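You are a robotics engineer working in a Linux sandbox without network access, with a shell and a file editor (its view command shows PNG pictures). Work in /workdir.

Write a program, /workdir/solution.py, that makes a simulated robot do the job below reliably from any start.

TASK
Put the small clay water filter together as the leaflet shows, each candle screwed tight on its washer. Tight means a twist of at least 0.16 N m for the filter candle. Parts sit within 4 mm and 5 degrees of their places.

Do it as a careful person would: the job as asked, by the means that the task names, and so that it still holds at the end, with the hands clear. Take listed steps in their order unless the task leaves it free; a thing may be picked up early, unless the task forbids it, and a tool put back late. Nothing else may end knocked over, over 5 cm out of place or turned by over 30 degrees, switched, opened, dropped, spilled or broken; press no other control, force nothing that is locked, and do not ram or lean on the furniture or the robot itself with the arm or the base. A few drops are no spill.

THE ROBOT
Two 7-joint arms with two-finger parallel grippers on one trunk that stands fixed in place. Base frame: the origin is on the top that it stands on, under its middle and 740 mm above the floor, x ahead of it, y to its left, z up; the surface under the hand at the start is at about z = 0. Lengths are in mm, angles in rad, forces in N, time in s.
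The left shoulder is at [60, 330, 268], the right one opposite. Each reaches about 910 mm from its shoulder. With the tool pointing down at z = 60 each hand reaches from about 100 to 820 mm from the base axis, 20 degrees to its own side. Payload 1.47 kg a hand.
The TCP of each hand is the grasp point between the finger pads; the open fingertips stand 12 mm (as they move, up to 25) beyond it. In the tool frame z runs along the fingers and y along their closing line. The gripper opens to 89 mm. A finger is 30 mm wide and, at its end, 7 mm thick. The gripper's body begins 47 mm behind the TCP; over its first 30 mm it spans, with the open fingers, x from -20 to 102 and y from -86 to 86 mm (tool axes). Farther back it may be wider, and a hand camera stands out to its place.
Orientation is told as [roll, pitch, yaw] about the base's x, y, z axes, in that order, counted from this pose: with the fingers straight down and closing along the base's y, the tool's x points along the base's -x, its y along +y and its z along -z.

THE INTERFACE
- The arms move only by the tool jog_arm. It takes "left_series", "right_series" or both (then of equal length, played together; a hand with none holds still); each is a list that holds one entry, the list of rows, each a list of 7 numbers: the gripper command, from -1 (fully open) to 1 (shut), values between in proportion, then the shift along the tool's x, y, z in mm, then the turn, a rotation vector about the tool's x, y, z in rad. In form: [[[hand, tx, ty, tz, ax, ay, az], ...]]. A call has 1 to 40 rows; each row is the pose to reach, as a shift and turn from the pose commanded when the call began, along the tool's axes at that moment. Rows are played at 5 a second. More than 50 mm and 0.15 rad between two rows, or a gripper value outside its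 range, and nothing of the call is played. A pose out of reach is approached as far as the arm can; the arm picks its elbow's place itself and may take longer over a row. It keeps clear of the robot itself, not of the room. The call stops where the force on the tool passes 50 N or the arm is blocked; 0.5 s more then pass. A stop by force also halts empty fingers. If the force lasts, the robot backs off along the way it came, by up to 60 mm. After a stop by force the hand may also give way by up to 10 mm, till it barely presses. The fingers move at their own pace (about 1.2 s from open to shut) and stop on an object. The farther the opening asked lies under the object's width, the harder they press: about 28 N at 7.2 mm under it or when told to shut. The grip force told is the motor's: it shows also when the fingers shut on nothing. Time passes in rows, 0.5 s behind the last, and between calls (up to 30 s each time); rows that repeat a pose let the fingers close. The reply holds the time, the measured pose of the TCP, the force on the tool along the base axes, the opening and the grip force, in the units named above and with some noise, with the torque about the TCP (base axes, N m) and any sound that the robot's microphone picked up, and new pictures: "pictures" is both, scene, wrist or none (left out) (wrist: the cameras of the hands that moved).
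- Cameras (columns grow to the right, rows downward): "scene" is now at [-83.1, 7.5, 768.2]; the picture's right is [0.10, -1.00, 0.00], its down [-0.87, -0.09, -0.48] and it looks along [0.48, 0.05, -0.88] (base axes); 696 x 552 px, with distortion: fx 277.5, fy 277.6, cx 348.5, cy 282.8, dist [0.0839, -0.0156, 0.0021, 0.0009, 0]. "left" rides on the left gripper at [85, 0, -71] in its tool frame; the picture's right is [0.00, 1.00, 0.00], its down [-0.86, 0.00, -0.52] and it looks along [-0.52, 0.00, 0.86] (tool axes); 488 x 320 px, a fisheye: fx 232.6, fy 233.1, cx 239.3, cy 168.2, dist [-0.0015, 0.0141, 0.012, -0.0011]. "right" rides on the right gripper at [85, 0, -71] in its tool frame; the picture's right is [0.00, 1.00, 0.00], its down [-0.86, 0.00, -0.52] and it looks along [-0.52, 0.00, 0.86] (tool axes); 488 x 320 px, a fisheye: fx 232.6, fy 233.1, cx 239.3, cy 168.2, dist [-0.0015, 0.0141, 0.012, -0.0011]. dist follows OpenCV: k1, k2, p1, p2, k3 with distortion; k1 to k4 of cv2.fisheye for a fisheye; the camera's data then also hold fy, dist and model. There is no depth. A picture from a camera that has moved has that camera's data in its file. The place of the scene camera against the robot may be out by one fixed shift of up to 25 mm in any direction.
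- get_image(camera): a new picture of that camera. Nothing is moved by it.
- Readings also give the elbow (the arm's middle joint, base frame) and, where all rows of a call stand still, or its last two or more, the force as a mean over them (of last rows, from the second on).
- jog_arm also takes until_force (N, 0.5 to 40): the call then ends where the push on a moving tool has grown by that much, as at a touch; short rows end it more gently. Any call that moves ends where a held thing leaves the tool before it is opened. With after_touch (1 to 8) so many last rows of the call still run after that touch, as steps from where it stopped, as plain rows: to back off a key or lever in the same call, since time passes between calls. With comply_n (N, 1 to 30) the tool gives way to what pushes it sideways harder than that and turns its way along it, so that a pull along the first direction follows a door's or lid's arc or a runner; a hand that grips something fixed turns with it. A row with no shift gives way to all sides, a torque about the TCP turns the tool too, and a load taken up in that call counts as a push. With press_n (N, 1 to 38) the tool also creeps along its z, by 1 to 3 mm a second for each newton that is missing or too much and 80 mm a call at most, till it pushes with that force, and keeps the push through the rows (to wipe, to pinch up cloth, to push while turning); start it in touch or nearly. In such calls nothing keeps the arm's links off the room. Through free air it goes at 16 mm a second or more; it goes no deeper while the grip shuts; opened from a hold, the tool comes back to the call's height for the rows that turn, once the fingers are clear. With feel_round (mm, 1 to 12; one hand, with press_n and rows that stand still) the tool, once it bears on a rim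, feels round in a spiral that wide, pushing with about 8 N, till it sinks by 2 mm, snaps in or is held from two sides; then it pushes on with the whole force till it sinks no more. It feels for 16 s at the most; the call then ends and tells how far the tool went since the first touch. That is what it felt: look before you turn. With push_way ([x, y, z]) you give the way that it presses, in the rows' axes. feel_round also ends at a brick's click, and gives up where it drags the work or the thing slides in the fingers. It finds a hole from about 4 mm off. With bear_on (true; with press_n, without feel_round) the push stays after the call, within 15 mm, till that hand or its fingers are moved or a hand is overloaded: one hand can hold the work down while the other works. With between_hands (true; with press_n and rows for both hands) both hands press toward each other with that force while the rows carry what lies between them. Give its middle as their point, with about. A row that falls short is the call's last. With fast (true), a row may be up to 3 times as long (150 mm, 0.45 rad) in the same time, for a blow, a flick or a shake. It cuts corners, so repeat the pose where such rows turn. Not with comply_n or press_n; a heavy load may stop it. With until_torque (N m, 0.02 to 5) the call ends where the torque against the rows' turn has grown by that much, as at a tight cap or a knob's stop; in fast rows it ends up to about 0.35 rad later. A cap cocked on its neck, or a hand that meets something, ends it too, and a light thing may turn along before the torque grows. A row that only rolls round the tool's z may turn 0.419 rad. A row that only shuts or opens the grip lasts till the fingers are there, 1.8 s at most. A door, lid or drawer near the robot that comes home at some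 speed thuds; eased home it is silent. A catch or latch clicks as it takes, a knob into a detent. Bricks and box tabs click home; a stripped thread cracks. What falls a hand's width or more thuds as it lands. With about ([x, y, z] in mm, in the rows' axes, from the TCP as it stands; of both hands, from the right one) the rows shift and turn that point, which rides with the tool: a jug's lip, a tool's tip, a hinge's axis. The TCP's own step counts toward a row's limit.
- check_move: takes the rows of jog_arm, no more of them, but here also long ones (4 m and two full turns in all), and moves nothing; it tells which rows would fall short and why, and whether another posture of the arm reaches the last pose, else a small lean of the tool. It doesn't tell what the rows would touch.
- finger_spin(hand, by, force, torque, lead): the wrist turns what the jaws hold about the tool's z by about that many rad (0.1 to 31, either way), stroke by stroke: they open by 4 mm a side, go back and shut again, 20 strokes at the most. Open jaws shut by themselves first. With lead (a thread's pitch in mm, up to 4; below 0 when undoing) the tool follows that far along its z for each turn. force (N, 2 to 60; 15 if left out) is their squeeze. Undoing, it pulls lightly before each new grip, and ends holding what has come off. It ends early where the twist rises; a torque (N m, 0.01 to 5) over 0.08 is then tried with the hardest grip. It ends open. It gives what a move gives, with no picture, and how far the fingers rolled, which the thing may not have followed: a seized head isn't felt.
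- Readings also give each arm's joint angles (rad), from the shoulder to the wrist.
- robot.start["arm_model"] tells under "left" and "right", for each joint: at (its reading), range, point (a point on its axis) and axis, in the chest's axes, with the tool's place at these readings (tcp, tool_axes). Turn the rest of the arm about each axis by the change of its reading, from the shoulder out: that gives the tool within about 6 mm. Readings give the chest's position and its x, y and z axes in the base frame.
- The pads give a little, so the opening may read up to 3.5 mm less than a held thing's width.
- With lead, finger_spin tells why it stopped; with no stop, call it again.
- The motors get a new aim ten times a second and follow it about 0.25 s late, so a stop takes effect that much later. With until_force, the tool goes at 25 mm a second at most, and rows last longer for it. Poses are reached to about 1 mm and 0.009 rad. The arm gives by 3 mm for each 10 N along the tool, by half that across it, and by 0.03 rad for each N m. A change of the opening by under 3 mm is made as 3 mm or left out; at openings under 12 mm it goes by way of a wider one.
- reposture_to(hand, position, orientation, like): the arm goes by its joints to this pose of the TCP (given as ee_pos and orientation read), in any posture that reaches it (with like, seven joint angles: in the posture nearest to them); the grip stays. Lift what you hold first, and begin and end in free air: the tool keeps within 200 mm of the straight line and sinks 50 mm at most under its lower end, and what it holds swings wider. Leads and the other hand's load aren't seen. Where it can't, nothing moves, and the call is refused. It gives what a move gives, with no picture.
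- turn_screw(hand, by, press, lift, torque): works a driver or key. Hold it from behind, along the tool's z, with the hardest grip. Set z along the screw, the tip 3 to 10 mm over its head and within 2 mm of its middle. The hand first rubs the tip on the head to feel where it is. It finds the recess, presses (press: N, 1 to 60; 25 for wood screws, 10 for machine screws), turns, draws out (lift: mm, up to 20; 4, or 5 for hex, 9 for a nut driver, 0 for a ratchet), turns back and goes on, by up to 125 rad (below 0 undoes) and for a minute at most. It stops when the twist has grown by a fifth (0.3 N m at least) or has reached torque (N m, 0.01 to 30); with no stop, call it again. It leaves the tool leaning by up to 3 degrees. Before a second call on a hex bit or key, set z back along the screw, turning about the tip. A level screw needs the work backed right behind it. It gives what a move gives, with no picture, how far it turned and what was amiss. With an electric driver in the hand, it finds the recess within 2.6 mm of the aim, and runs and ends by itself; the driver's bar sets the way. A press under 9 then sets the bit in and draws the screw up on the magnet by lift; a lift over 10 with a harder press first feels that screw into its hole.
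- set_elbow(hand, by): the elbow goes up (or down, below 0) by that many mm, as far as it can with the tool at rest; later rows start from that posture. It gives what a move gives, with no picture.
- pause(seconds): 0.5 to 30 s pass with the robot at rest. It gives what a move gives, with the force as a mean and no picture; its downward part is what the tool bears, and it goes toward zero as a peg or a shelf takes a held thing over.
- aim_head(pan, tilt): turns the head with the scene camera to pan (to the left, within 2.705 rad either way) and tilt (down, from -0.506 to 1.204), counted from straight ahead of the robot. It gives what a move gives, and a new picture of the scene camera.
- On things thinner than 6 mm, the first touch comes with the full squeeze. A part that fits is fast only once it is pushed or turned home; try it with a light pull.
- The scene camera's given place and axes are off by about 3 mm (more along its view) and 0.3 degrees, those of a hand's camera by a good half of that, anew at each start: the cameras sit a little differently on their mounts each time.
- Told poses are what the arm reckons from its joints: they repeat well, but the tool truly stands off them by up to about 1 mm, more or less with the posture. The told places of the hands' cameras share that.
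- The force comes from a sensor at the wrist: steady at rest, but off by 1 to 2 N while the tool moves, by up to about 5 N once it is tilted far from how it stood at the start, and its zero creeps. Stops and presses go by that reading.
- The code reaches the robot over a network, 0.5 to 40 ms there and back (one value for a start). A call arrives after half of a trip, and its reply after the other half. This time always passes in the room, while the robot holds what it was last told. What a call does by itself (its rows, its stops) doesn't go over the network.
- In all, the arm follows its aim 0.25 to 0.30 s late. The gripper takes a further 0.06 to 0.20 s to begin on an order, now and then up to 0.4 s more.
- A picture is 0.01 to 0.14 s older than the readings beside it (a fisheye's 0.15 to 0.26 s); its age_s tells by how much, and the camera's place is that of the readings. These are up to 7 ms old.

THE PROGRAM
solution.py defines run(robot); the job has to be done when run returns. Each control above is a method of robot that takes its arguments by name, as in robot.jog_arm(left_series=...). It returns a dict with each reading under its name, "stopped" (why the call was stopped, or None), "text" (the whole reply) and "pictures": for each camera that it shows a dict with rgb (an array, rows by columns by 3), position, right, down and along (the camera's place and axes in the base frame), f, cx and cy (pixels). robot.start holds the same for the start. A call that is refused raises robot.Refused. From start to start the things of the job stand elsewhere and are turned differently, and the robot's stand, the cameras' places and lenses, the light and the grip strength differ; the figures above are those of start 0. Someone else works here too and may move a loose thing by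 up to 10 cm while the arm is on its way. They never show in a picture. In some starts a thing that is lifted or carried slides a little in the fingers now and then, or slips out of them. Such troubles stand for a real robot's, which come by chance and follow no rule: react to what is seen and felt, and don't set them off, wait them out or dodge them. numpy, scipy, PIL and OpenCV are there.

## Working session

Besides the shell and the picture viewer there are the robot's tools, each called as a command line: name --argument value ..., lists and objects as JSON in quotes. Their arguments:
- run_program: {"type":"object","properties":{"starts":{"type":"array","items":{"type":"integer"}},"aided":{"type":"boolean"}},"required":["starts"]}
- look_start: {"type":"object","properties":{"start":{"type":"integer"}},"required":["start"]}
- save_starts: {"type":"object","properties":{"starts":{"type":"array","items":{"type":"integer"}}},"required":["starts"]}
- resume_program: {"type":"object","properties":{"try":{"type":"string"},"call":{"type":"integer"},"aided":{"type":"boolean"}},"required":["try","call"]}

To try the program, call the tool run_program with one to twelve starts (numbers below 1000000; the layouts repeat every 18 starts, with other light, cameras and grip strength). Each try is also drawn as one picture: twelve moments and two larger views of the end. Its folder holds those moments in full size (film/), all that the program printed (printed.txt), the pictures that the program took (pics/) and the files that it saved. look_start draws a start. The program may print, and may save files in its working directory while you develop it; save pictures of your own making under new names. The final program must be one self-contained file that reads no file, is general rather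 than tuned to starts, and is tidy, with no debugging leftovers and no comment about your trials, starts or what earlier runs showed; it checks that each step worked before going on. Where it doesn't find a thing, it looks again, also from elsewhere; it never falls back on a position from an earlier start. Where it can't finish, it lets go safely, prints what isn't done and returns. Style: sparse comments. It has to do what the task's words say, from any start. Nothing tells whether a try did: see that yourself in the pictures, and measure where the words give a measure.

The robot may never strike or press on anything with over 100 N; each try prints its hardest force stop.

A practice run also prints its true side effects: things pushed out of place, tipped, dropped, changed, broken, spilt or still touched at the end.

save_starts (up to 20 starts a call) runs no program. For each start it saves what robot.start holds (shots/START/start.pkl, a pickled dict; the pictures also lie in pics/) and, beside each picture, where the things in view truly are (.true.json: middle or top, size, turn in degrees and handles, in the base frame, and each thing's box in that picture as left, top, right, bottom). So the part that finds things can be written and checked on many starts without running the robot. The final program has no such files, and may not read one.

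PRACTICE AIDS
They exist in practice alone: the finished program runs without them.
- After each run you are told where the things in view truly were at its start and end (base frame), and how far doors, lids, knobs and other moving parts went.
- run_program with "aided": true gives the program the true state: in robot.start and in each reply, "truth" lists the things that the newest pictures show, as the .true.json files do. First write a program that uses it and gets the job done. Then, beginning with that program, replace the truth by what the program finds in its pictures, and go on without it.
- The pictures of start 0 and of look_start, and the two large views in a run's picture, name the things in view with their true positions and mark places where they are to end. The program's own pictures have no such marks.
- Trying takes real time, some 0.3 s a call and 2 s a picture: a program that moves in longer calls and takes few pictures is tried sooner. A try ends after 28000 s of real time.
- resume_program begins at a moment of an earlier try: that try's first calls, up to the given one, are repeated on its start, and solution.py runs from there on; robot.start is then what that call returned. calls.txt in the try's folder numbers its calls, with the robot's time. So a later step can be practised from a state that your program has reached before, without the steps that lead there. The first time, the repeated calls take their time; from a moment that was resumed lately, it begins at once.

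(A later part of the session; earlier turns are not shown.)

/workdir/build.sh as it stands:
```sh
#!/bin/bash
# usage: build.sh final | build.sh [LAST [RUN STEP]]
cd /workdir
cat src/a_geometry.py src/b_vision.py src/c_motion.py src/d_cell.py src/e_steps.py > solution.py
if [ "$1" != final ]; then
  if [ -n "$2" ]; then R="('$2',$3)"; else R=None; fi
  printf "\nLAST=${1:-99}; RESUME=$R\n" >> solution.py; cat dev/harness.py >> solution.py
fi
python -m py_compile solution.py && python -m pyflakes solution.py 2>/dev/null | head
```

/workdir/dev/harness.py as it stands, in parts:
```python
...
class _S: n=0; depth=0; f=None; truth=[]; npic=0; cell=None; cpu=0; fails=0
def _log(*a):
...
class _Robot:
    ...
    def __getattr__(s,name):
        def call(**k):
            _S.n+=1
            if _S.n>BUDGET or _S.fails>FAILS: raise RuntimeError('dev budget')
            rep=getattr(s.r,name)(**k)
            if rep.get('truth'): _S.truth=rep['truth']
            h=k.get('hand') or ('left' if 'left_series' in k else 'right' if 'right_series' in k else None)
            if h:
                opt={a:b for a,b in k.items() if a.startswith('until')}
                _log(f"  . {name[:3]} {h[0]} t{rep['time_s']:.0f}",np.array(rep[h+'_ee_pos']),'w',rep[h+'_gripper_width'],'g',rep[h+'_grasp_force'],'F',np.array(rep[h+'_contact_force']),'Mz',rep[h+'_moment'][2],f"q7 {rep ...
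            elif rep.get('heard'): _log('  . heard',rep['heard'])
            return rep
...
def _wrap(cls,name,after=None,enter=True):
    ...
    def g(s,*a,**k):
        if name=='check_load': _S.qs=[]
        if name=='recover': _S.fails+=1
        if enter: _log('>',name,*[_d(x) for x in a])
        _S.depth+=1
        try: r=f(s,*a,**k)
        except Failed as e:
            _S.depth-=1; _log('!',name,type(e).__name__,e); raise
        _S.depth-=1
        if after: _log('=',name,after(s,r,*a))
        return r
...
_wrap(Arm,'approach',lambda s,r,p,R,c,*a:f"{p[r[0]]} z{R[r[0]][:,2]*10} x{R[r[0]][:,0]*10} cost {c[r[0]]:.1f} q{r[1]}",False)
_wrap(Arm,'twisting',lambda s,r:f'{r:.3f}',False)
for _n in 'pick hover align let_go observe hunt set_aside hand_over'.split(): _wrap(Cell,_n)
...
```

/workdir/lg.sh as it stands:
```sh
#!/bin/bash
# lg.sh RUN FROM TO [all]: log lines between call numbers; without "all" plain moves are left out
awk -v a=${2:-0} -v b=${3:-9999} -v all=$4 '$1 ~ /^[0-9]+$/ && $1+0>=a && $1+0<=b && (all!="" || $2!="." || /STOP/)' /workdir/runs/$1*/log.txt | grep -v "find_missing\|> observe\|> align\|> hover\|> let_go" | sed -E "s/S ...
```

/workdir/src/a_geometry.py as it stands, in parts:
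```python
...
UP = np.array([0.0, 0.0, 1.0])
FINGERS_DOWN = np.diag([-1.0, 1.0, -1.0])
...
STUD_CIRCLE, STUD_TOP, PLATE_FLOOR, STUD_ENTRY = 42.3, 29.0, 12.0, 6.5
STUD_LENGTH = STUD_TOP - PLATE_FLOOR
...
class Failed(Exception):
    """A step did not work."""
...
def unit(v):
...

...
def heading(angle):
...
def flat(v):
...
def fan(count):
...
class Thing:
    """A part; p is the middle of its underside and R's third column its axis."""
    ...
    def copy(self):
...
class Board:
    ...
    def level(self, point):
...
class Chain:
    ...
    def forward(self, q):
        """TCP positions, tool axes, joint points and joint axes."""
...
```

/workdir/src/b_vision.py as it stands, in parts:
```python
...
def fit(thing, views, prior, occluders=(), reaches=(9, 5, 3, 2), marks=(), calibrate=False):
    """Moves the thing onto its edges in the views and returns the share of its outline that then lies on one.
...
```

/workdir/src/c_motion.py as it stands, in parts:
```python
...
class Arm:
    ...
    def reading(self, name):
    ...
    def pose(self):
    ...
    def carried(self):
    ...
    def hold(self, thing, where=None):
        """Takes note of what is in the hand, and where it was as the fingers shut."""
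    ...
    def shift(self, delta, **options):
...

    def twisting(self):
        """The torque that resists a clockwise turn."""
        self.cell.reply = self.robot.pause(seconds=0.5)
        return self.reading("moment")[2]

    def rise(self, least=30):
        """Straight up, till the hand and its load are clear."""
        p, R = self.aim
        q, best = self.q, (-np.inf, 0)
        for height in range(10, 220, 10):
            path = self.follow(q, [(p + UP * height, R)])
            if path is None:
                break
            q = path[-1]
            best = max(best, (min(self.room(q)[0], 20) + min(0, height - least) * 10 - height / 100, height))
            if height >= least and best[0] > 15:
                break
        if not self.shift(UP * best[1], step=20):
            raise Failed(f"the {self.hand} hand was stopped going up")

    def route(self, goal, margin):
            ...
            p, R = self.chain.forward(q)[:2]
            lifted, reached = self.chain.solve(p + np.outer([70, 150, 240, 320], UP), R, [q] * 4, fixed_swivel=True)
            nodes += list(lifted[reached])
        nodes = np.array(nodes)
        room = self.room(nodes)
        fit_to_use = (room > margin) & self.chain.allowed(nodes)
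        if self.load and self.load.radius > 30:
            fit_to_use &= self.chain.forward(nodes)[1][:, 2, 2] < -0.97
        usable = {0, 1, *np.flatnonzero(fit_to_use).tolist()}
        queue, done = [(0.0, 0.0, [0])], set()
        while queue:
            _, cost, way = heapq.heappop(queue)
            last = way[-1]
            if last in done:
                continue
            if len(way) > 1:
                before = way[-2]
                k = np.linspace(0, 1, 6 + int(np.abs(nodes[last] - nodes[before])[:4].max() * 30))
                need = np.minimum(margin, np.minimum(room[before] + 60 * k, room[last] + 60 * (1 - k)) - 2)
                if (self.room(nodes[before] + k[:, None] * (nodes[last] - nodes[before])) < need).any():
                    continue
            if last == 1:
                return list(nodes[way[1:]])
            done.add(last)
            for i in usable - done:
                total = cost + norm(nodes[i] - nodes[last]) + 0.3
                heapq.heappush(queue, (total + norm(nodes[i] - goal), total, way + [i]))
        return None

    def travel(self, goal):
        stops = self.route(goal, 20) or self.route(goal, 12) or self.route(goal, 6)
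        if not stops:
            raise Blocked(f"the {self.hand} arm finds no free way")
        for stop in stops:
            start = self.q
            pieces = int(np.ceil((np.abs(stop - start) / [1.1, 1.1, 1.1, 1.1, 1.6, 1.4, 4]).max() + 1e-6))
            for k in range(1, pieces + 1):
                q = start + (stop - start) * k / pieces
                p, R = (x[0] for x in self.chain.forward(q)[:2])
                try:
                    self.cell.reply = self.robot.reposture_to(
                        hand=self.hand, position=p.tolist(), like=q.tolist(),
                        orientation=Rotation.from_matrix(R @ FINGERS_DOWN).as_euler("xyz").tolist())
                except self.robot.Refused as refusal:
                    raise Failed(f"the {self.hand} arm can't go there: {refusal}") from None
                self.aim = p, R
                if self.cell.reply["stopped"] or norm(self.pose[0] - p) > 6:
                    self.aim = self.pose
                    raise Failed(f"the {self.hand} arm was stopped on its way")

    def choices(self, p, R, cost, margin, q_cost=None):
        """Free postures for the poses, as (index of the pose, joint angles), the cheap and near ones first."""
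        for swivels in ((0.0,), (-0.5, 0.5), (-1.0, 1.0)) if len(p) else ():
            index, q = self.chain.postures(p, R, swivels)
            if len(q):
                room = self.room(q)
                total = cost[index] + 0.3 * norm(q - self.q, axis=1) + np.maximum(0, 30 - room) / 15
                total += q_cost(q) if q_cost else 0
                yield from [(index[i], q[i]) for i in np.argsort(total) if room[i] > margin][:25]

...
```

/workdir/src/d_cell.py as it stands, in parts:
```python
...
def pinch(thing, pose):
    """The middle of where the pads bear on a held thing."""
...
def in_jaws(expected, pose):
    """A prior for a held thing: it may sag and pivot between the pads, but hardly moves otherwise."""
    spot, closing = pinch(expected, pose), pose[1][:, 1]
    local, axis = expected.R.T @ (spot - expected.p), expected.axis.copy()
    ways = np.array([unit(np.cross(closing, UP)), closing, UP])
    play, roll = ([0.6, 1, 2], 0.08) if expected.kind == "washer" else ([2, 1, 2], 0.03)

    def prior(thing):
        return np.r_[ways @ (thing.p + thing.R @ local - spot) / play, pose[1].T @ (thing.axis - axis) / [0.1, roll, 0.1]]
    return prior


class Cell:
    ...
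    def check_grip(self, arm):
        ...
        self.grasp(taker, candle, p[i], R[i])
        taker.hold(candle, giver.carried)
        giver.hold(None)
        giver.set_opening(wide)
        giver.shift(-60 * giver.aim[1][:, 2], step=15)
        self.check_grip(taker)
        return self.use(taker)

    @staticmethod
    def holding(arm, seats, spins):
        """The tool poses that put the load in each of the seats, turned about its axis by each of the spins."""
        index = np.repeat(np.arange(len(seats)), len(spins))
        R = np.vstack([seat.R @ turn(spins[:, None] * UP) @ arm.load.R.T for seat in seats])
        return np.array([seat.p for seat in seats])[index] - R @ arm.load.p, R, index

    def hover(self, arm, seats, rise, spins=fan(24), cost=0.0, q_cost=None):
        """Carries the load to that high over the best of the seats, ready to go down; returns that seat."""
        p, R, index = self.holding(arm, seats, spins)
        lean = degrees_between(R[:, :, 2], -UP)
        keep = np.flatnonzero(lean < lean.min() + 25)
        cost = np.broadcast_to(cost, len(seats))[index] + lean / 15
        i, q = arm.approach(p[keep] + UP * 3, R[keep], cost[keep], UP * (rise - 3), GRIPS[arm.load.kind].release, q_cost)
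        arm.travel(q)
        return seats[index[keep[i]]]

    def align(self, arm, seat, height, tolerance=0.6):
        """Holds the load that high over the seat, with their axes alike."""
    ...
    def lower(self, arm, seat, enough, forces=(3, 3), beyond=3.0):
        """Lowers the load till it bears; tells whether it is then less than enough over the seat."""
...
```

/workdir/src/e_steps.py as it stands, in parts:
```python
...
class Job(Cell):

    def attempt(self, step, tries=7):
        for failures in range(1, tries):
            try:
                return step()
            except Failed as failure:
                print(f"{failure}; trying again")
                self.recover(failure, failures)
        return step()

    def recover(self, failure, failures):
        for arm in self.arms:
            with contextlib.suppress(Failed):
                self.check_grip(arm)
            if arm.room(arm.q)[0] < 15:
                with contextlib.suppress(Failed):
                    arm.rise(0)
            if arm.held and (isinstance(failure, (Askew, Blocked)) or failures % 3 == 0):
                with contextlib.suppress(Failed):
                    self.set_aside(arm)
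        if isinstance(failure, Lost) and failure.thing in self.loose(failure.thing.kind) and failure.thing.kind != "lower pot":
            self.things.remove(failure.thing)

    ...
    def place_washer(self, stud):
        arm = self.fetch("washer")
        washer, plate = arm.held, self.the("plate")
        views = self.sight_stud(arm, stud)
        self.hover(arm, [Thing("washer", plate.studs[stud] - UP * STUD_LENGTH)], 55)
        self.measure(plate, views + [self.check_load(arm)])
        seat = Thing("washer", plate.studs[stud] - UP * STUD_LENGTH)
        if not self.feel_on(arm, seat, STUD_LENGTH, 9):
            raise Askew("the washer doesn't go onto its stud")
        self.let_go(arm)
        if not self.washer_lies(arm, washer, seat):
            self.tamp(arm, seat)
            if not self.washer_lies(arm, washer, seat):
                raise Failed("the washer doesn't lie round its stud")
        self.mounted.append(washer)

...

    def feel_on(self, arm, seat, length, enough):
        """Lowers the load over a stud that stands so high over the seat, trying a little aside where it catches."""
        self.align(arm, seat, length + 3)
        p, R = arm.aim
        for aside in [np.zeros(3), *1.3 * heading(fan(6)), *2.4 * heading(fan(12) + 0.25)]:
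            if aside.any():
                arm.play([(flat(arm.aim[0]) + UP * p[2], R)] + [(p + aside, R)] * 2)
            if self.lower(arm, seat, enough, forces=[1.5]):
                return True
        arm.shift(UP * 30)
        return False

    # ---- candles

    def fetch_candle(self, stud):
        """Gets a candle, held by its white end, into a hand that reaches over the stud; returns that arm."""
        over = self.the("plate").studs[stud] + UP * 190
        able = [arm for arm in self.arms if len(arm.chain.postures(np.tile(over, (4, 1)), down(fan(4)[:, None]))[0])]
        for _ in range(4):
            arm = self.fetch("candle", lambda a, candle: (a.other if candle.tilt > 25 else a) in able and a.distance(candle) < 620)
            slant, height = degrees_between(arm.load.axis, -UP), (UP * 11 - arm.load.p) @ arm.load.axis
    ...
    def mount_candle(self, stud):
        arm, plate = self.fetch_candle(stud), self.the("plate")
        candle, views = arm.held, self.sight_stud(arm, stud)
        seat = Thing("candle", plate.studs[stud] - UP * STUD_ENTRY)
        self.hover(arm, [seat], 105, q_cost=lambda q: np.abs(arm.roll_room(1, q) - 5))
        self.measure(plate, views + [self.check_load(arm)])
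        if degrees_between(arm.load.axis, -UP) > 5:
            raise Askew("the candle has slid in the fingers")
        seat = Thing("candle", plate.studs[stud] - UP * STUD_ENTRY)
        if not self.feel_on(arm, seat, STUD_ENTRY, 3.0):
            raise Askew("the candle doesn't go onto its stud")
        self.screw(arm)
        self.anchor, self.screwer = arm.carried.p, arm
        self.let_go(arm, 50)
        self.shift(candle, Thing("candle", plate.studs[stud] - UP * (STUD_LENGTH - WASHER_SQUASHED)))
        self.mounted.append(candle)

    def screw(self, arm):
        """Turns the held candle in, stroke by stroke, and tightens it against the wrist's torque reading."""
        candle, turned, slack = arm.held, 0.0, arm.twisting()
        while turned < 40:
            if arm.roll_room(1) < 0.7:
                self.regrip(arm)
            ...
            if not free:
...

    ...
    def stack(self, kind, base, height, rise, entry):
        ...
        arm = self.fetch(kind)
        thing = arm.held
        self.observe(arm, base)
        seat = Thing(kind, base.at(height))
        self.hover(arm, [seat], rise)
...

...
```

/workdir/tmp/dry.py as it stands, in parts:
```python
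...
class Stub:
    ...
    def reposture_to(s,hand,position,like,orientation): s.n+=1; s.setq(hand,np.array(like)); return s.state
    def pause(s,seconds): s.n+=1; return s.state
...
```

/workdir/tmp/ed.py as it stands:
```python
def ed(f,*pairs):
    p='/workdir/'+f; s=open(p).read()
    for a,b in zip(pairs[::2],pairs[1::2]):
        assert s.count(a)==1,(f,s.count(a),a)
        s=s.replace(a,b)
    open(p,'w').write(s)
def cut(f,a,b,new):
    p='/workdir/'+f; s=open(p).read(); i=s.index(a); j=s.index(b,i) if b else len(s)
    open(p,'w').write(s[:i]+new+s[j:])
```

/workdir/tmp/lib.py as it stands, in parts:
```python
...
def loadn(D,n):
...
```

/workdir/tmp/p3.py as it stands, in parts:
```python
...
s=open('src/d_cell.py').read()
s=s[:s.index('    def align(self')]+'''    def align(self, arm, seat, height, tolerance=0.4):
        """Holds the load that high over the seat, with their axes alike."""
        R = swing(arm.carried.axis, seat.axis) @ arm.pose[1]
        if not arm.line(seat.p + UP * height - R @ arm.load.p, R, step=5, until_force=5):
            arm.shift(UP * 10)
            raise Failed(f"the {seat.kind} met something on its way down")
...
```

View /workdir/runs/032_start2/film.png

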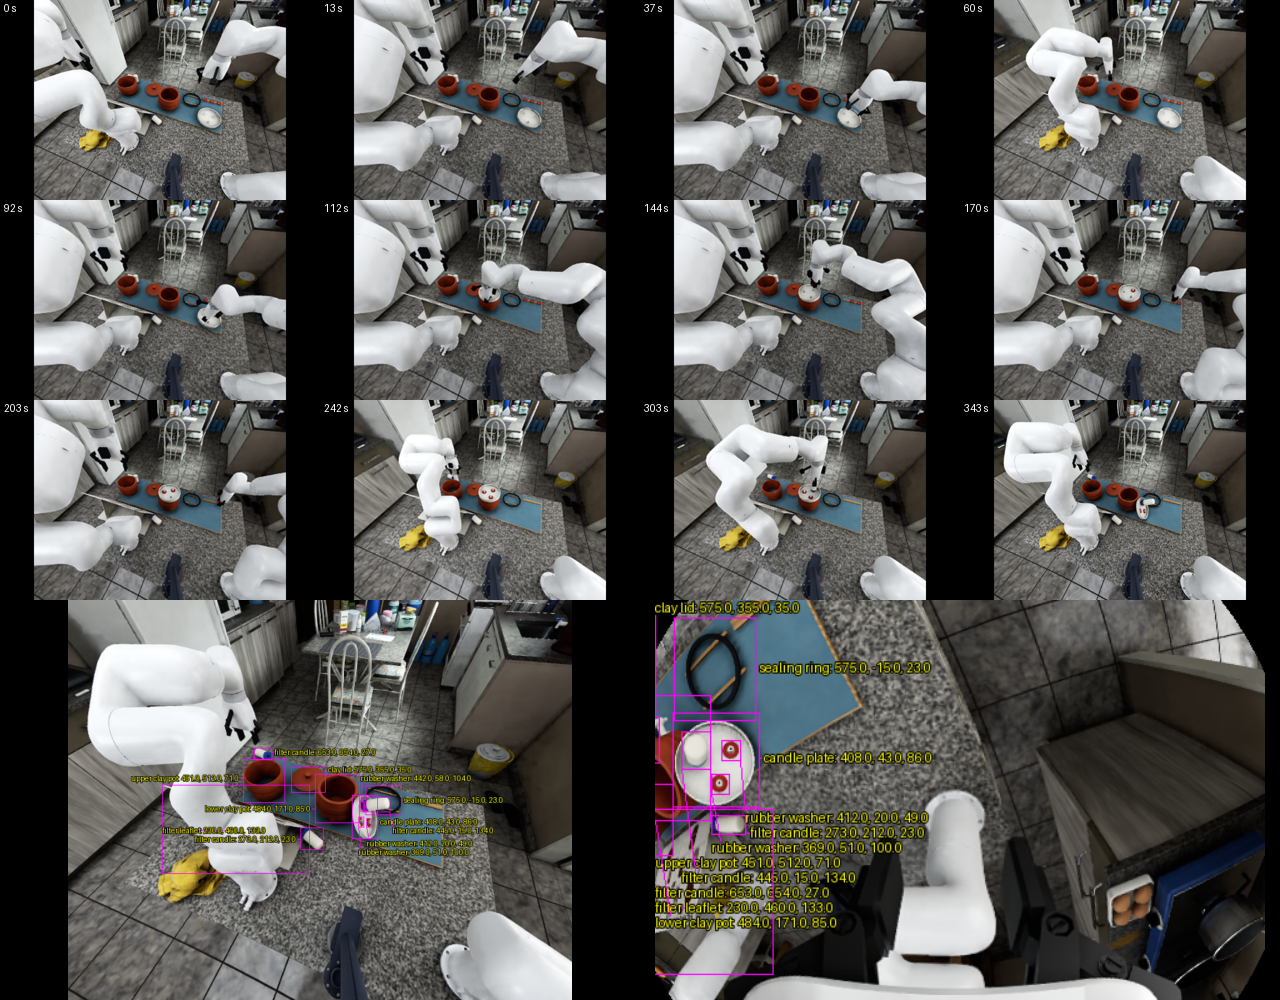

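```bash
cd /workdir && W=250 ./lg.sh 032_start0 66 97 all | cut -c1-210; W=250 ./lg.sh 032_start0 222 240 all | cut -c1-210;  W=250 ./lg.sh 032_start0 304 310 all | cut -c1-210
```

```text
 66 = measure True q0.95 [v17] <plate [116.8 -145. 27.5] tilt 0.1> err[-0.2 0. 0.5] tt0 ty45.0 yaw 15.0 [0, 1, 2]
 66 = approach [175.2 -87.4 52.] z[0. 0. -10.] x[-7. 7.1 0.] cost 0.0 q[1.1 -0.6 0. 2.9 -0. 0.8 -1.2]
 67 . rep r t101 [175. -87.3 126.8] w 27.6 g 0.0 F [0.1 -0.1 0.3] Mz 0.01 q7 -1.22 
 69 = measure True q0.98 [v17,v18] <plate [116.8 -145.1 27.4] tilt 0.2> err[-0.2 -0.1 0.4] tt0 ty45.0 yaw 15.0 [0, 1, 2]
 70 . jog r t103 [175.3 -87.4 96.3] w 27.6 g 0.0 F [-0.2 -0.1 0.4] Mz 0.02 q7 -1.22 
 71 . jog r t106 [175.3 -87.3 51.4] w 27.6 g 0.0 F [-0.2 -0.3 0.] Mz 0.01 q7 -1.22 force': 4} 
 72 . jog r t107 [175.2 -87.4 51.3] w 4.7 g 26.6 F [-0.4 -0.7 0.] Mz 0.04 q7 -1.22 
 73 . jog r t108 [174.8 -86.7 81.] w 4.7 g 26.5 F [-0.1 0. -1.3] Mz 0.0 q7 -1.22 
 74 . rep r t111 [218.8 8. 231.5] w 0.0 g 22.7 F [0. -0.6 0.] Mz 0.01 q7 -1.08 STOP stopped (right hand): the held thing left the tool; the commanded pose 
 74 ! observe Failed the right arm was stopped on its way
 74 ! place_plate Failed the right arm was stopped on its way
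 74 > recover the right arm was stopped on its way 1
 74 > place_plate
 74 > pick R <plate [116.8 -145.1 27.] tilt 0.0>
 74 = approach [175.2 -87.5 51.5] z[0. 0. -10.] x[-7. 7.1 0.] cost 0.0 q[1.1 -0.6 0. 2.9 -0. 0.8 -1.2]
 75 . jog r t112 [218.4 7.1 229.6] w 28.1 g 0.0 F [-0.1 -0.2 0.2] Mz 0.01 q7 -1.08 
 76 . rep r t114 [169.2 -174.4 190.7] w 28.1 g 0.0 F [0. 0.3 0.1] Mz 0.01 q7 -2.01 
 78 = measure False q0.00 [v19] <plate [116.8 -145.1 27.] tilt 0.0> err[-97.2 -157.1 -0.] tt0 ty26.0 yaw 15.0 []
 78 = measure False q0.00 [v19] <plate [116.8 -145.1 27.] tilt 0.0> err[-97.2 -157.1 -0.] tt0 ty26.0 yaw 15.0 []
 79 . rep r t116 [168.2 -173.7 276.6] w 28.1 g 0.0 F [0. -0.1 -0.3] Mz 0.0 q7 -1.97 
 82 . rep r t121 [176.9 -42.2 228.7] w 28.1 g 0.1 F [0.1 0.2 0.2] Mz 0.01 q7 0.12 
 85 . rep r t124 [185.7 -39.9 192.8] w 28.1 g 0.0 F [-0.5 0.2 0.5] Mz -0.01 q7 0.15 
 87 = measure True q0.95 [v22] <plate [214.4 12.2 28.] tilt 0.0> err[0.4 0.2 1.] tt0 ty26.0 yaw -3.7 [0, 1, 2]
 87 = approach [235.1 -67.2 51.5] z[0. 0. -10.] x[9.7 2.5 0.] cost 0.0 q[1. -0.4 0. 2.7 -0. 0.8 0.7]
 88 . rep r t126 [235.4 -67.6 126.] w 28.1 g 0.0 F [-0.4 -0.3 -0.3] Mz 0.01 q7 0.72 
 90 = measure True q0.96 [v22,v23] <plate [214.3 12.2 27.4] tilt 0.1> err[0.3 0.2 0.4] tt0 ty26.0 yaw -3.7 [0, 1, 2]
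 91 . jog r t129 [234.7 -67.6 96.3] w 28.1 g 0.0 F [-0.6 -0.9 0.4] Mz 0.02 q7 0.71 
 92 . jog r t132 [235.1 -67.4 51.5] w 28.1 g 0.0 F [-0.4 -0.2 0.2] Mz 0.01 q7 0.72 force': 4} 
 93 . jog r t133 [235.2 -67.4 51.4] w 4.7 g 26.2 F [0.3 0. 0.1] Mz -0.01 q7 0.72 
 94 . jog r t134 [234.3 -67.7 126.2] w 0.0 g 22.9 F [-0.1 -0.3 -0.1] Mz 0.0 q7 0.71 STOP stopped in row 5 (right hand): the held thing left the tool; the comma 
 94 ! pick Failed the right hand was stopped going up
 94 ! place_plate Failed the right hand was stopped going up
 94 > recover the right hand was stopped going up 2
 94 > place_plate
 95 . rep r t136 [368.2 -235.4 285.3] w 0.0 g 22.0 F [0. 0.2 0.1] Mz 0.0 q7 0.34 
 96 . rep r t138 [281. -423.8 440.2] w 0.0 g 22.2 F [-0.4 -0.1 0.3] Mz 0.0 q7 0.01 
 96 > pick L <plate [214.3 12.2 27.] tilt 0.0>
 96 = approach [143.5 53.7 51.5] z[0. 0. -10.] x[-5.1 -8.6 0.] cost 0.0 q[1.3 -0.5 0. 2.8 -0. 0.8 -0.8]
 97 . jog l t139 [281.1 423.3 440.] w 28.1 g 0.2 F [0.2 0.3 -0.3] Mz 0.01 q7 -0.00 
 222 . rep l t312 [420. 271.6 120.3] w 56.7 g 0.0 F [-0.3 -0.1 -0.4] Mz 0.01 q7 -0.62 
 224 = measure True q0.92 [v48,v49] <candle [430.6 261.3 34.1] tilt 89.9> err[-0.4 -0.7 0.1] tt90 ty45.0
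 225 . jog l t316 [419.5 272.4 90.3] w 56.7 g 0.1 F [0. 0.5 0.] Mz 0.01 q7 -0.62 
 226 . jog l t318 [420. 272.2 45.7] w 56.7 g 0.1 F [0.1 0.2 0.] Mz 0.01 q7 -0.62 force': 4} 
 227 . jog l t320 [420. 272.3 45.9] w 43.9 g 26.9 F [0.2 0.1 0.2] Mz 0.02 q7 -0.62 
 228 . jog l t321 [419.8 271.8 75.4] w 43.9 g 27.1 F [0. 0.1 -1.4] Mz 0.01 q7 -0.62 
 228 > hand_over L
 229 . rep l t323 [436.9 128.3 368.8] w 10.4 g 1.7 F [0.2 3.2 1.] Mz -0.19 q7 -0.94 STOP stopped (left hand): the held thing left the tool; the commanded pose thud
 229 ! hand_over Failed the left arm was stopped on its way
 229 ! mount_candle Failed the left arm was stopped on its way
 229 > recover the left arm was stopped on its way 1
 229 > mount_candle 0
 229 > pick L <candle [430.6 261.3 34.5] tilt 90.0>
 229 = approach [419.9 272.1 45.5] z[0. -0. -10.] x[7.1 -7.1 0.] cost 0.0 q[0.2 -0.2 0. 2.6 0. 0.7 -0.6]
 230 . jog l t325 [437. 128.7 362.7] w 56.7 g 0.0 F [0.3 2.5 0.9] Mz -0.15 q7 -0.95 
 231 . rep l t327 [377.3 293.6 191.2] w 56.7 g 0.0 F [-0.2 1.3 0.] Mz -0.02 q7 -0.59 
 233 = measure False q0.11 [v50] <candle [430.6 261.3 34.5] tilt 90.0> err[-56.4 199.3 0.5] tt90 ty7.0
 233 = measure False q0.11 [v50] <candle [430.6 261.3 34.5] tilt 90.0> err[-56.4 199.3 0.5] tt90 ty7.0
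 234 . rep l t331 [380.7 290.1 284.3] w 56.7 g 0.1 F [-0.3 1.5 -0.2] Mz -0.03 q7 -0.54 
 237 . rep l t334 [430.3 142.6 236.4] w 56.7 g 0.1 F [0.2 -0.1 -0.2] Mz 0.01 q7 -1.10 
 239 ! observe Lost the candle isn't where it was
 239 ! pick Lost the candle isn't where it was
 239 ! mount_candle Lost the candle isn't where it was
 239 > recover the candle isn't where it was 2
 239 > mount_candle 0
 239 > pick L <candle [713.8 190.2 57.2] tilt 0.0>
 239 = approach [713.8 190.2 92.] z[0. 0. -10.] x[2.5 -9.7 0.] cost 0.0 q[0.2 0.8 0. 1.1 -0. 1.3 -1.1]
 240 . jog l t339 [430.2 141.7 235.7] w 56.7 g 0.0 F [0.2 0.6 -0.3] Mz 0.02 q7 -1.10 
 304 = measure True q0.83 [v57,v58] <candle [768.4 226.5 33.6] tilt 86.2> err[-0.6 -0.5 -0.4] tt90 ty167.0
 305 . jog l t470 [761.9 205.9 88.5] w 55.9 g 0.0 F [0. 0.4 -0.3] Mz 0.01 q7 -1.55 
 306 . jog l t472 [764.1 210.9 43.6] w 55.9 g 0.0 F [-0.2 0.4 -0.5] Mz 0.02 q7 -1.55 force': 4} 
 307 . jog l t474 [764.2 210.8 44.] w 43.7 g 27.3 F [-0.1 0.7 -0.2] Mz 0.02 q7 -1.55 
 308 . jog l t475 [764.7 210.6 73.2] w 43.7 g 27.7 F [-0.2 0.3 -1.6] Mz 0.02 q7 -1.56 
 308 > hand_over L
 309 ! hand_over Failed the left arm can't go there: it found no way there; nothing moved
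 309 ! mount_candle Failed the left arm can't go there: it found no way there; nothing moved
 309 > recover the left arm can't go there: it found no 1
 309 > mount_candle 1
 309 > hand_over L
 310 Traceback (most recent call last):
 310 #### end cpu 49
```

```bash
cd /workdir && cat > tmp/t2.py <<'E'
import sys; sys.path.insert(0,'/workdir/tmp')
from lib import *
import re
def inj(expected,pose,play,tl):
    spot, closing = pinch(expected, pose), pose[1][:, 1]
    local, axis = expected.R.T @ (spot - expected.p), expected.axis.copy()
    ways = np.array([unit(np.cross(closing, UP)), closing, UP])
    return lambda thing: np.r_[ways @ (thing.p + thing.R @ local - spot) / play, pose[1].T @ (thing.axis - axis) / [tl, .03, tl]]
V=[('032_start2',44),('032_start2',45),('029_start3',48),('029_start3',55),('029_start3',61)]
V+=[('032_start0',int(m)) for m in re.findall(r'check_load \S+ v(\d+) mid \[[^]]* 3\d\.',open('/workdir/runs/032_start0/log.txt').read())]
for D,n in V:
    v=loadn(D,n)
    tr=min((a for a in v.truth if a['name']=='filter candle'),key=lambda a:norm(a['centre']-v.carried.middle))
    R=v.pose[1]; y=unit(flat(R[:,1])); x=np.cross(y,-UP); B=np.array([x,y,UP])
    print(D,n,'start err',B@(v.carried.middle-tr['centre']),'true tilt',tr['tilt'])
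    for play,tl in (([2,1,2],.1),([1,1,6],.05),([.5,1,10],.1)):
        t=v.carried.copy(); e=t.copy()
        q=fit(t,[v],inj(e,v.pose,play,tl),v.things,(14,8,5,3,2))
        print('   ',play,'q %.2f'%q,'axis',B@t.axis*57.3,'err',B@(t.middle-tr['centre']))
E
python tmp/t2.py; python tmp/zoom.py 032_start2 3 500 2 44r 44; cp tmp/v.png tmp/v1.png; python tmp/zoom.py 029_start3 3 500 2 55 61; python -c "
import cv2,numpy as np
cv2.imwrite('/workdir/tmp/v.png',np.vstack([cv2.imread('/workdir/tmp/v1.png'),cv2.imread('/workdir/tmp/v.png')]))"
```

```text
032_start2 44 start err [0.64 0.02 6.25] true tilt 0
    [2, 1, 2] q 0.71 axis [-0.59  0.13 57.3 ] err [ 1.52 -0.2   4.13]
    [1, 1, 6] q 0.71 axis [-0.89  0.09 57.29] err [ 1.1  -0.24  3.51]
    [0.5, 1, 10] q 0.71 axis [-0.94  0.04 57.29] err [ 1.06 -0.25  3.47]
032_start2 45 start err [0.48 0.07 3.72] true tilt 1
    [2, 1, 2] q 0.67 axis [ 0.9  -0.07 57.29] err [ 1.07 -0.04  0.88]
    [1, 1, 6] q 0.64 axis [ 0.13 -0.09 57.3 ] err [0.41 0.   0.15]
    [0.5, 1, 10] q 0.64 axis [ 0.11 -0.09 57.3 ] err [0.38 0.01 0.12]
029_start3 48 start err [-1.07  1.01 -0.51] true tilt 0
    [2, 1, 2] q 0.71 axis [ 0.12  0.5  57.3 ] err [-0.51 -0.64 -0.29]
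    [1, 1, 6] q 0.71 axis [-0.19  0.56 57.3 ] err [-0.77 -0.58 -0.54]
    [0.5, 1, 10] q 0.71 axis [-0.31  0.57 57.3 ] err [-0.87 -0.57 -0.63]
029_start3 55 start err [ 0.16  0.94 -0.37] true tilt 1
    [2, 1, 2] q 0.51 axis [ 2.67  0.38 57.24] err [-0.17  0.77 -0.92]
    [1, 1, 6] q 0.52 axis [ 2.25  0.29 57.26] err [-0.71  0.74 -1.76]
    [0.5, 1, 10] q 0.52 axis [ 2.74  0.35 57.23] err [-1.1   0.81 -3.14]
029_start3 61 start err [ 1.22  1.97 -0.35] true tilt 0
    [2, 1, 2] q 0.54 axis [ 2.09  0.57 57.26] err [ 0.57  1.25 -0.12]
    [1, 1, 6] q 0.54 axis [ 1.56  0.51 57.28] err [0.53 1.24 0.41]
    [0.5, 1, 10] q 0.54 axis [ 1.64  0.54 57.27] err [0.42 1.24 0.06]
032_start0 56 start err [-0.4  -0.27 -0.05] true tilt 0
    [2, 1, 2] q 0.71 axis [ 1.05 -0.09 57.29] err [-0.36  0.17  0.39]
    [1, 1, 6] q 0.71 axis [ 0.77 -0.1  57.29] err [-0.59  0.19  0.21]
    [0.5, 1, 10] q 0.71 axis [ 0.7  -0.17 57.3 ] err [-0.66  0.17  0.13]
```

View /workdir/tmp/v.png

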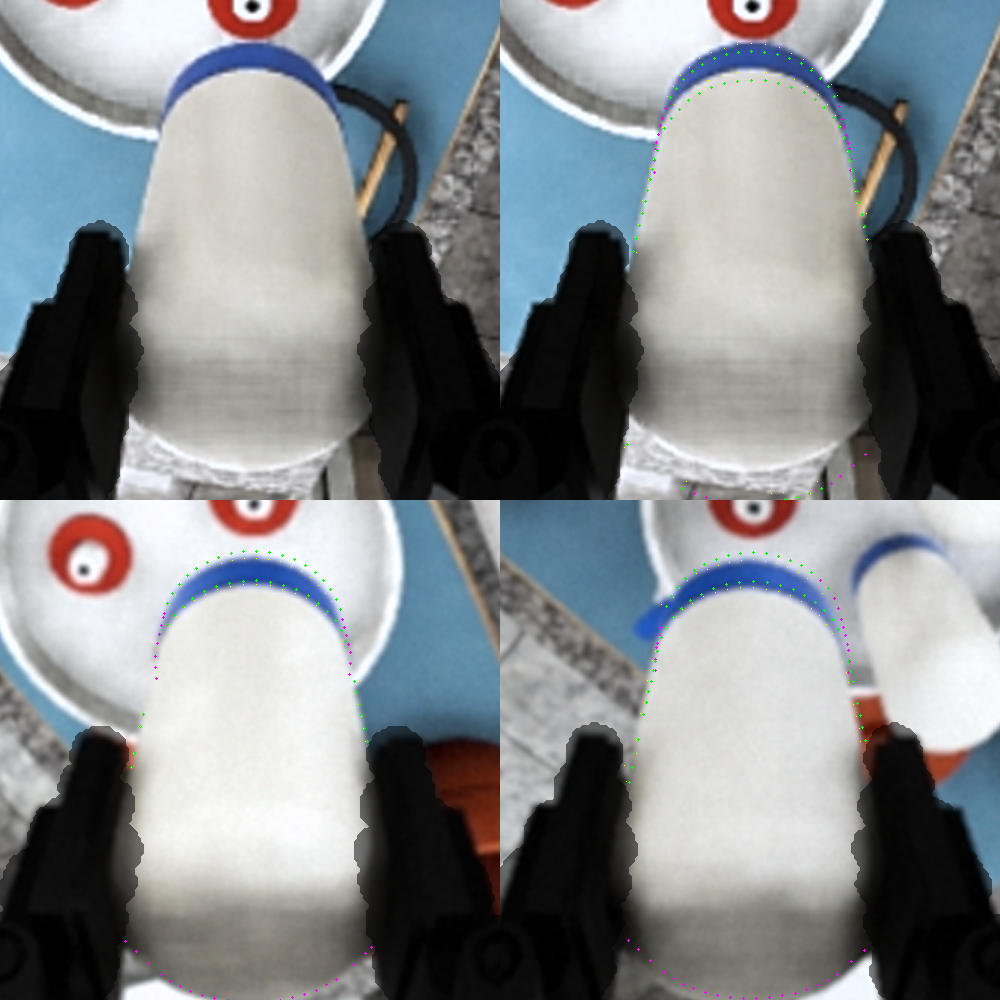

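```bash
cd /workdir && python - <<'E'
import sys; sys.path.insert(0,'/workdir/tmp')
from ed import *
ed('src/d_cell.py',
'''    play, roll = ([0.6, 1, 2], 0.08) if expected.kind == "washer" else ([2, 1, 2], 0.03)
''','''    play, tilt = ([0.6, 1, 2], 0.09) if expected.kind == "washer" else ([1.2, 1, 4], 0.03)
''',
'''pose[1].T @ (thing.axis - axis) / [0.1, roll, 0.1]]''','''(thing.axis - axis) / tilt]''',
'''            thing = arm.held
            arm.hold(None)
''','''            thing, below = arm.held, flat(arm.carried.middle)
            self.shift(thing, Thing(thing.kind, below + UP * self.board.level(below)))
            arm.hold(None)
''')
cut('src/e_steps.py','    def feel_on(','    # ---- candles','''    def pecks(self, arm, seat, length):
        """Lowers the load onto a stud of that length again and again, a little aside each time; yields where it bears."""
        self.align(arm, seat, length)
        p, R = arm.aim
        for aside in [np.zeros(3), *1.3 * heading(fan(6)), *2.4 * heading(fan(12) + 0.25)]:
            if aside.any():
                arm.play([(flat(arm.aim[0]) + UP * p[2], R)] + [(p + aside, R)] * 2)
            self.lower(arm, seat, 0, forces=[1.5])
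            yield arm.carried.p[2] - seat.p[2]
        arm.shift(UP * 30)

''')
ed('src/e_steps.py','''        if not self.feel_on(arm, seat, STUD_LENGTH, 9):''','''        if not any(height < 9 for height in self.pecks(arm, seat, STUD_LENGTH + 3)):''',
'''        if not self.feel_on(arm, seat, STUD_ENTRY, 3.0):
''','''        weight = arm.weight()
        if not any(height < 1 or self.threaded(arm, weight) for height in self.pecks(arm, seat, STUD_ENTRY + 9)):
''',
'''    def screw(self, arm):''','''    @staticmethod
    def threaded(arm, weight):
        """Whether the candle has caught its thread: a light pull then takes up the plate's weight too."""
        arm.shift(UP * 2.5, step=1)
        caught = arm.weight() > weight + 0.6
        if caught:
            arm.shift(-UP * 2.5, step=1)
        return caught

    def screw(self, arm):''',
'def attempt(self, step, tries=7):','def attempt(self, step, tries=12):',
'failures % 3 == 0','failures % 4 == 0')
ed('src/c_motion.py','''    def twisting(self):''','''    def weight(self):
        self.cell.reply = self.robot.pause(seconds=1.0)
        return -self.reading("contact_force")[2]

    def twisting(self):''',
'''        usable = {0, 1, *np.flatnonzero(fit_to_use).tolist()}
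''','''        usable = {0, 1, *np.flatnonzero(fit_to_use).tolist()}
        height = self.chain.forward(nodes)[0][:, 2]
        toll = 0.3 + np.maximum(0, height - height[:2].max()) / 150 * bool(self.load)
''','''norm(nodes[i] - nodes[last]) + 0.3''','''norm(nodes[i] - nodes[last]) + toll[i]''')
cut('src/c_motion.py','''        for stop in stops:
            start = self.q''','    def choices','''        for stop in stops:
            start = self.q
            pieces = int(np.ceil((np.abs(stop - start) / [1.1, 1.1, 1.1, 1.1, 1.6, 1.4, 4]).max() + 1e-6))
            for k in range(1, pieces + 1):
                self.reposture(start + (stop - start) * k / pieces)

    def reposture(self, q, halvings=2):
        """Goes straight to the posture; a way that the robot refuses is tried in halves."""
        p, R = (x[0] for x in self.chain.forward(q)[:2])
        try:
            self.cell.reply = self.robot.reposture_to(
                hand=self.hand, position=p.tolist(), like=q.tolist(),
                orientation=Rotation.from_matrix(R @ FINGERS_DOWN).as_euler("xyz").tolist())
        except self.robot.Refused as refusal:
            if not halvings:
                raise Failed(f"the {self.hand} arm can't go there: {refusal}") from None
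            self.reposture((self.q + q) / 2, halvings - 1)
            return self.reposture(q, halvings - 1)
        self.aim = p, R
        if self.cell.reply["stopped"] or norm(self.pose[0] - p) > 6:
            self.aim = self.pose
            self.cell.check_grip(self)
            raise Failed(f"the {self.hand} arm was stopped on its way")

''')
ed('src/c_motion.py','''        if not self.shift(UP * best[1], step=20):
''','''        if not self.shift(UP * best[1], step=20):
            self.cell.check_grip(self)
''')
ed('dev/harness.py','''            rep=getattr(s.r,name)(**k)
''','''            try: rep=getattr(s.r,name)(**k)
            except s.Refused as e:
                _log('  . REFUSED STOP',name,str(e)[:80],np.array(k.get('position',0)),np.array(k.get('like',0)),'from',[a.q for a in _S.cell.arms]); raise
''',"_wrap(Arm,'twisting',","_wrap(Arm,'weight',lambda s,r:f'{r:.2f}',False)\n_wrap(Arm,'twisting',",
"if name=='recover': _S.fails+=1","if name=='recover': _S.fails+=0.3 if 'slipped' in str(a[0]) else 1")
E
grep -n "get_image\|pause\|reposture" runs/032_start0/calls.txt | tail -3; tail -2 runs/032_start0/calls.txt; ./build.sh 12 032_start0 7
```

```text
302:302 467.2 s reposture_to
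303:303 468.3 s pause
304:304 468.3 s get_image
307 473.9 s jog_arm
308 475.0 s jog_arm
```

resume_program --try "032_start0" --call 296 --aided true

```text
start 0: the program ran to its end; ended at 1034 s after 326 calls; force stops 0; side effects: none; picture: runs/033_start0/film.png
truly, at the start (base frame, mm): candle plate middle [117.0, -145.0, 27.0], turned 45.0 degrees; rubber washer middle [197.0, -327.0, 21.0], turned 45.0 degrees; rubber washer middle [236.0, -287.0, 21.0], turned 45.0 degrees; rubber washer middle [276.0, -247.0, 21.0], turned 45.0 degrees; sealing ring middle [325.0, -134.0, 23.0], turned 45.0 degrees; upper clay pot middle [597.0, 336.0, 71.0], turned 45.0 degrees; clay lid middle [587.0, 127.0, 35.0], turned 45.0 degrees; filter candle middle [771.0, 226.0, 34.0], turned 167.0 degrees; filter candle middle [714.0, 191.0, 58.0], turned 45.0 degrees; filter candle middle [434.0, 265.0, 34.0], turned 45.0 degrees; lower clay pot middle [393.0, 59.0, 85.0], turned 45.0 degrees; filter board middle [407.0, 46.0, 10.0], turned 45.0 degrees
truly, at the end (base frame, mm): candle plate middle [368.0, 80.0, 164.0], turned 45.0 degrees; upper clay pot middle [369.0, 80.0, 225.0], turned -26.0 degrees; clay lid middle [370.0, 79.0, 299.0], turned -75.0 degrees; filter leaflet middle [435.0, 484.0, 133.0], turned 44.0 degrees
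The filter is put together.
```

```bash
cd /workdir; W=260 ./lg.sh 033 296 1200 | grep -v 'approach\|twisting'| head -120
```

```text
 296 #### step 7 call 296 cpu 1
 296 > mount_candle 1
 296 > pick L <candle [770.2 226.2 33.9] tilt 86.0>
 301 = measure True q0.88 [v57] <candle [768.4 226.3 34.] tilt 86.0> err[-0.6 -0.7 0.] tt90 ty167.0
 304 = measure True q0.80 [v57,v58] <candle [768.4 226.3 34.] tilt 86.1> err[-0.6 -0.7 -0.] tt90 ty167.0
 308 > hand_over L
 309 . REFUSED STOP reposture_to it found no way there; nothing moved [830.9 27.3 332.2] [0.3 0.7 0. 1.2 -1.2 0.1 -1.6] from [array([0.2, 1.1, 0. , 0.8, -0.1, 1.2, -1.6]), array([-0.4, -0.7, -0. , 2. , -0. , 1.8, 0.])]
 312 . REFUSED STOP reposture_to it found no way there; nothing moved [441. -53. 299.] [0.4 0.4 0. 1.5 -2.2 -1.1 -1.6] from [array([0.3, 0.7, 0. , 1.2, -1.2, 0.1, -1.6]), array([-0.4, -0.7, -0. , 2. , -0. , 1.8, 0.])]
 313 . REFUSED STOP reposture_to it found no way there; nothing moved [659.1 -90.1 347.1] [0.4 0.6 0. 1.4 -1.7 -0.5 -1.6] from [array([0.3, 0.7, 0. , 1.2, -1.2, 0.1, -1.6]), array([-0.4, -0.7, -0. , 2. , -0. , 1.8, 0.])]
 318 = check_load q0.88/0.88 v59 mid [-15.3 0.5 12.4] axis [-57. -0.2 5.6] err[0.1 -0.8 0.4] tt49 ty-4.0
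 331 = measure True q0.93 [v60] <plate [369.7 83.1 164.] tilt 0.0> err[-0.3 0.1 0.] tt0 ty70.0 yaw 40.1 [1]
 334 = check_load q0.50/0.53 v61 mid [-0.7 -0. 36.2] axis [1.1 -0.3 -57.3] err[0.6 -0.4 -0.6] tt0 ty-99.0
 334 = measure True q0.96 [v60,v61] <plate [369.6 83.2 164.] tilt 0.0> err[-0.4 0.2 0.] tt0 ty70.0 yaw 40.1 [1, 2]
 335 = weight 0.60
 338 . jog r t524 [330. 97.5 255.9] w 43.2 g 26.4 F [0.2 -0.2 -0.2] Mz 0.01 q7 -2.14 force': 1.5} STOP 16
 338 = lower False off [-0. -0.3 2.9]
 340 = weight 0.70
 342 . jog r t532 [329.9 98.2 255.7] w 43.2 g 26.3 F [-0.2 -0.8 -0.7] Mz 0.01 q7 -2.13 force': 1.5} STOP 16
 342 = lower False off [0.4 0.4 2.7]
 344 = weight 1.00
 346 . jog r t539 [329.5 99.8 258.1] w 43.2 g 26.2 F [-0.3 -0.5 -0.6] Mz 0.01 q7 -2.14 force': 1.5} STOP 14
 346 = lower False off [-0.8 2. 5.1]
 348 = weight 0.90
 350 . jog r t546 [328.7 99.2 257.5] w 43.2 g 26.7 F [0.4 -0.8 0.2] Mz 0.01 q7 -2.13 force': 1.5} STOP 14
 350 = lower False off [-0.8 1.4 4.5]
 352 = weight 1.40
 353 > screw R
 384 . jog r t667 [330.4 99. 250.4] w 43.7 g 27.4 F [0.7 -0.3 0.3] Mz -0.05 q7 1.08 torque': 0.08} STOP 26
 407 #### step 8 call 407 cpu 6
 407 > mount_candle 2
 407 > hunt [candle]
 431 > pick L <candle [487.3 61.4 34.9] tilt 87.5>
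 435 = measure True q0.89 [v69] <candle [486.9 61.6 34.7] tilt 87.6> err[-0.1 -0.4 0.7] tt90 ty7.0
 438 = measure True q0.83 [v69,v70] <candle [486.7 61.5 34.6] tilt 87.8> err[-0.3 -0.5 0.6] tt90 ty7.0
 442 > hand_over L
 447 = check_load q0.89/0.89 v71 mid [-14.3 0.6 22.7] axis [-56.4 -0.1 9.9] err[0.1 -0.5 -0.6] tt45 ty155.0
 457 = measure True q0.91 [v72] <plate [368.6 79.5 164.] tilt 0.0> err[0.6 -0.5 0.] tt0 ty60.0 yaw 29.5 [2]
 460 = check_load q0.53/0.57 v73 mid [-0. -0.2 34.7] axis [0.4 0.4 -57.3] err[0.3 -0.3 0.7] tt0 ty-108.0
 460 = measure True q0.96 [v72,v73] <plate [368.4 80.1 164.] tilt 0.0> err[0.4 0.1 0.] tt0 ty60.0 yaw 29.4 [2]
 461 = weight 0.80
 463 . jog r t777 [368.3 37.6 251.9] w 43.7 g 27.6 F [0.3 0.1 -2.1] Mz 0.02 q7 -2.26 force': 1.5} STOP 17
 463 = lower False off [0.2 -0.4 0.5]
 463 > screw R
 482 . jog r t853 [367.9 38.5 246.1] w 43.9 g 27.4 F [0.3 -1.1 0.5] Mz -0.06 q7 1.16 torque': 0.08} STOP 20
 501 #### step 9 call 501 cpu 17
 501 > centre_plate
 507 = measure True q0.96 [v74,v75] <plate [371.3 81.5 164.] tilt 0.0> err[0.3 0.5 0.] tt0 ty51.0 yaw 29.4 []
 507 = measure True q0.76 [v74,v75] <lower pot [369.7 81.8 83.8] tilt 0.1> err[-0.2 0.1 -1.2] tt0 ty43.0
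 519 = measure True q0.97 [v76,v77] <plate [369. 81.6 164.] tilt 0.0> err[0. -0.4 0.] tt0 ty46.0 yaw 14.7 []
 519 = measure True q0.85 [v76,v77] <lower pot [369.7 81.8 83.8] tilt 0.2> err[-0.2 0.1 -1.2] tt0 ty43.0
 519 #### step 10 call 519 cpu 21
 519 > place_ring
 519 > pick R <ring [325.5 -134. 21.2] tilt 0.0>
 524 = measure True q0.90 [v78] <ring [325.1 -134.5 22.2] tilt 0.0> err[0.1 -0.5 -0.8] tt0 ty45.0
 528 = measure True q0.92 [v78,v79] <ring [325.1 -134.4 23.4] tilt 0.2> err[0.1 -0.4 0.4] tt0 ty45.0
 536 = measure True q0.92 [v80] <plate [368.8 80.7 164.] tilt 0.0> err[-0.2 -1.3 0.] tt0 ty46.0 yaw 15.9 []
 539 = check_load q0.94/0.94 v81 mid [-0.1 73.8 18.7] axis [0.3 -0.4 -57.3] err[-0.5 -0.4 1.5] tt0 ty75.0
 542 = check_load q0.45/0.68 v82 mid [0. 73.5 18.8] axis [0.3 -0.6 -57.3] err[0.2 -0. 0.8] tt1 ty75.0
 542 = measure True q0.88 [v80,v82] <plate [368.7 81.1 164.] tilt 0.0> err[-0.3 -0.9 0.] tt0 ty46.0 yaw 15.9 []
 555 = find_ring q0.85 <ring [368.8 82.3 165.4] tilt 1.1> err[-0.2 0.3 1.4] tt0 ty75.0
 555 #### step 11 call 555 cpu 26
 555 > stack upper pot <plate [368.7 81.1 164.] tilt 0.0> 17 112 13
 557 > pick L <upper pot [597.7 336. 70.5] tilt 0.0>
 561 = measure True q0.97 [v85] <upper pot [597. 335.4 70.8] tilt 0.1> err[-0. -0.6 -0.2] tt0 ty45.0
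 564 = measure True q0.97 [v85,v86] <upper pot [597.2 335. 70.7] tilt 0.4> err[0.2 -1. -0.3] tt0 ty45.0
 571 = measure True q0.94 [v87] <plate [368.8 80. 164.] tilt 0.0> err[0.8 -0. 0.] tt0 ty45.0 yaw 15.9 []
 574 = check_load q0.88/0.88 v88 mid [-0.8 -84.8 39.3] axis [2. 9.7 -56.4] err[-1.4 -0.7 0.7] tt2 ty-26.0
 579 = check_load q0.74/0.74 v89 mid [-0.5 -85.5 41.2] axis [1.2 9.5 -56.5] err[-0.2 -0.4 -1.9] tt1 ty-26.0
 581 . jog l t982 [293.3 60.6 277.3] w 7.5 g 28.0 F [0.9 0.5 -6.1] Mz -0.01 q7 -0.60 force': 4} STOP 12
 581 = lower True off [0.8 -0.4 -1.3]
 590 = measure True q0.92 [v90,v91] <upper pot [368.6 79.5 223.7] tilt 0.4> err[-0.4 -0.5 -1.3] tt0 ty-26.0
 590 #### step 12 call 590 cpu 29
 590 > stack lid <upper pot [368.5 79.9 224.5] tilt 0.0> 109 45 8
 590 > pick L <lid [586.9 127.4 35.] tilt 0.0>
 595 = measure True q0.95 [v92] <lid [586.4 127.5 35.] tilt 0.0> err[-0.6 -0.5 -0.] tt0 ty45.0
 598 = measure True q0.97 [v92,v93] <lid [586.3 127.3 34.8] tilt 0.1> err[-0.7 -0.7 -0.2] tt0 ty45.0
 607 = measure True q0.86 [v94] <upper pot [369.6 79.1 224.5] tilt 0.0> err[0.6 -0.9 -0.5] tt0 ty-26.0
 610 = check_load q0.94/0.94 v95 mid [-0. 0.5 29.6] axis [0.4 0. -57.3] err[-0.2 -0.2 -0.9] tt0 ty-75.0
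 612 . jog l t1021 [369.8 78.5 327.9] w 32.0 g 28.2 F [-0.4 0.6 -2.8] Mz 0.01 q7 -2.73 force': 4} STOP 9
 612 = lower True off [0.5 -0.1 0.3]
 620 = measure True q0.91 [v96,v97] <lid [369.2 78.9 297.7] tilt 0.8> err[-0.8 -0.1 -1.3] tt0 ty-75.0
 620 > withdraw
 622 #### end cpu 34
```

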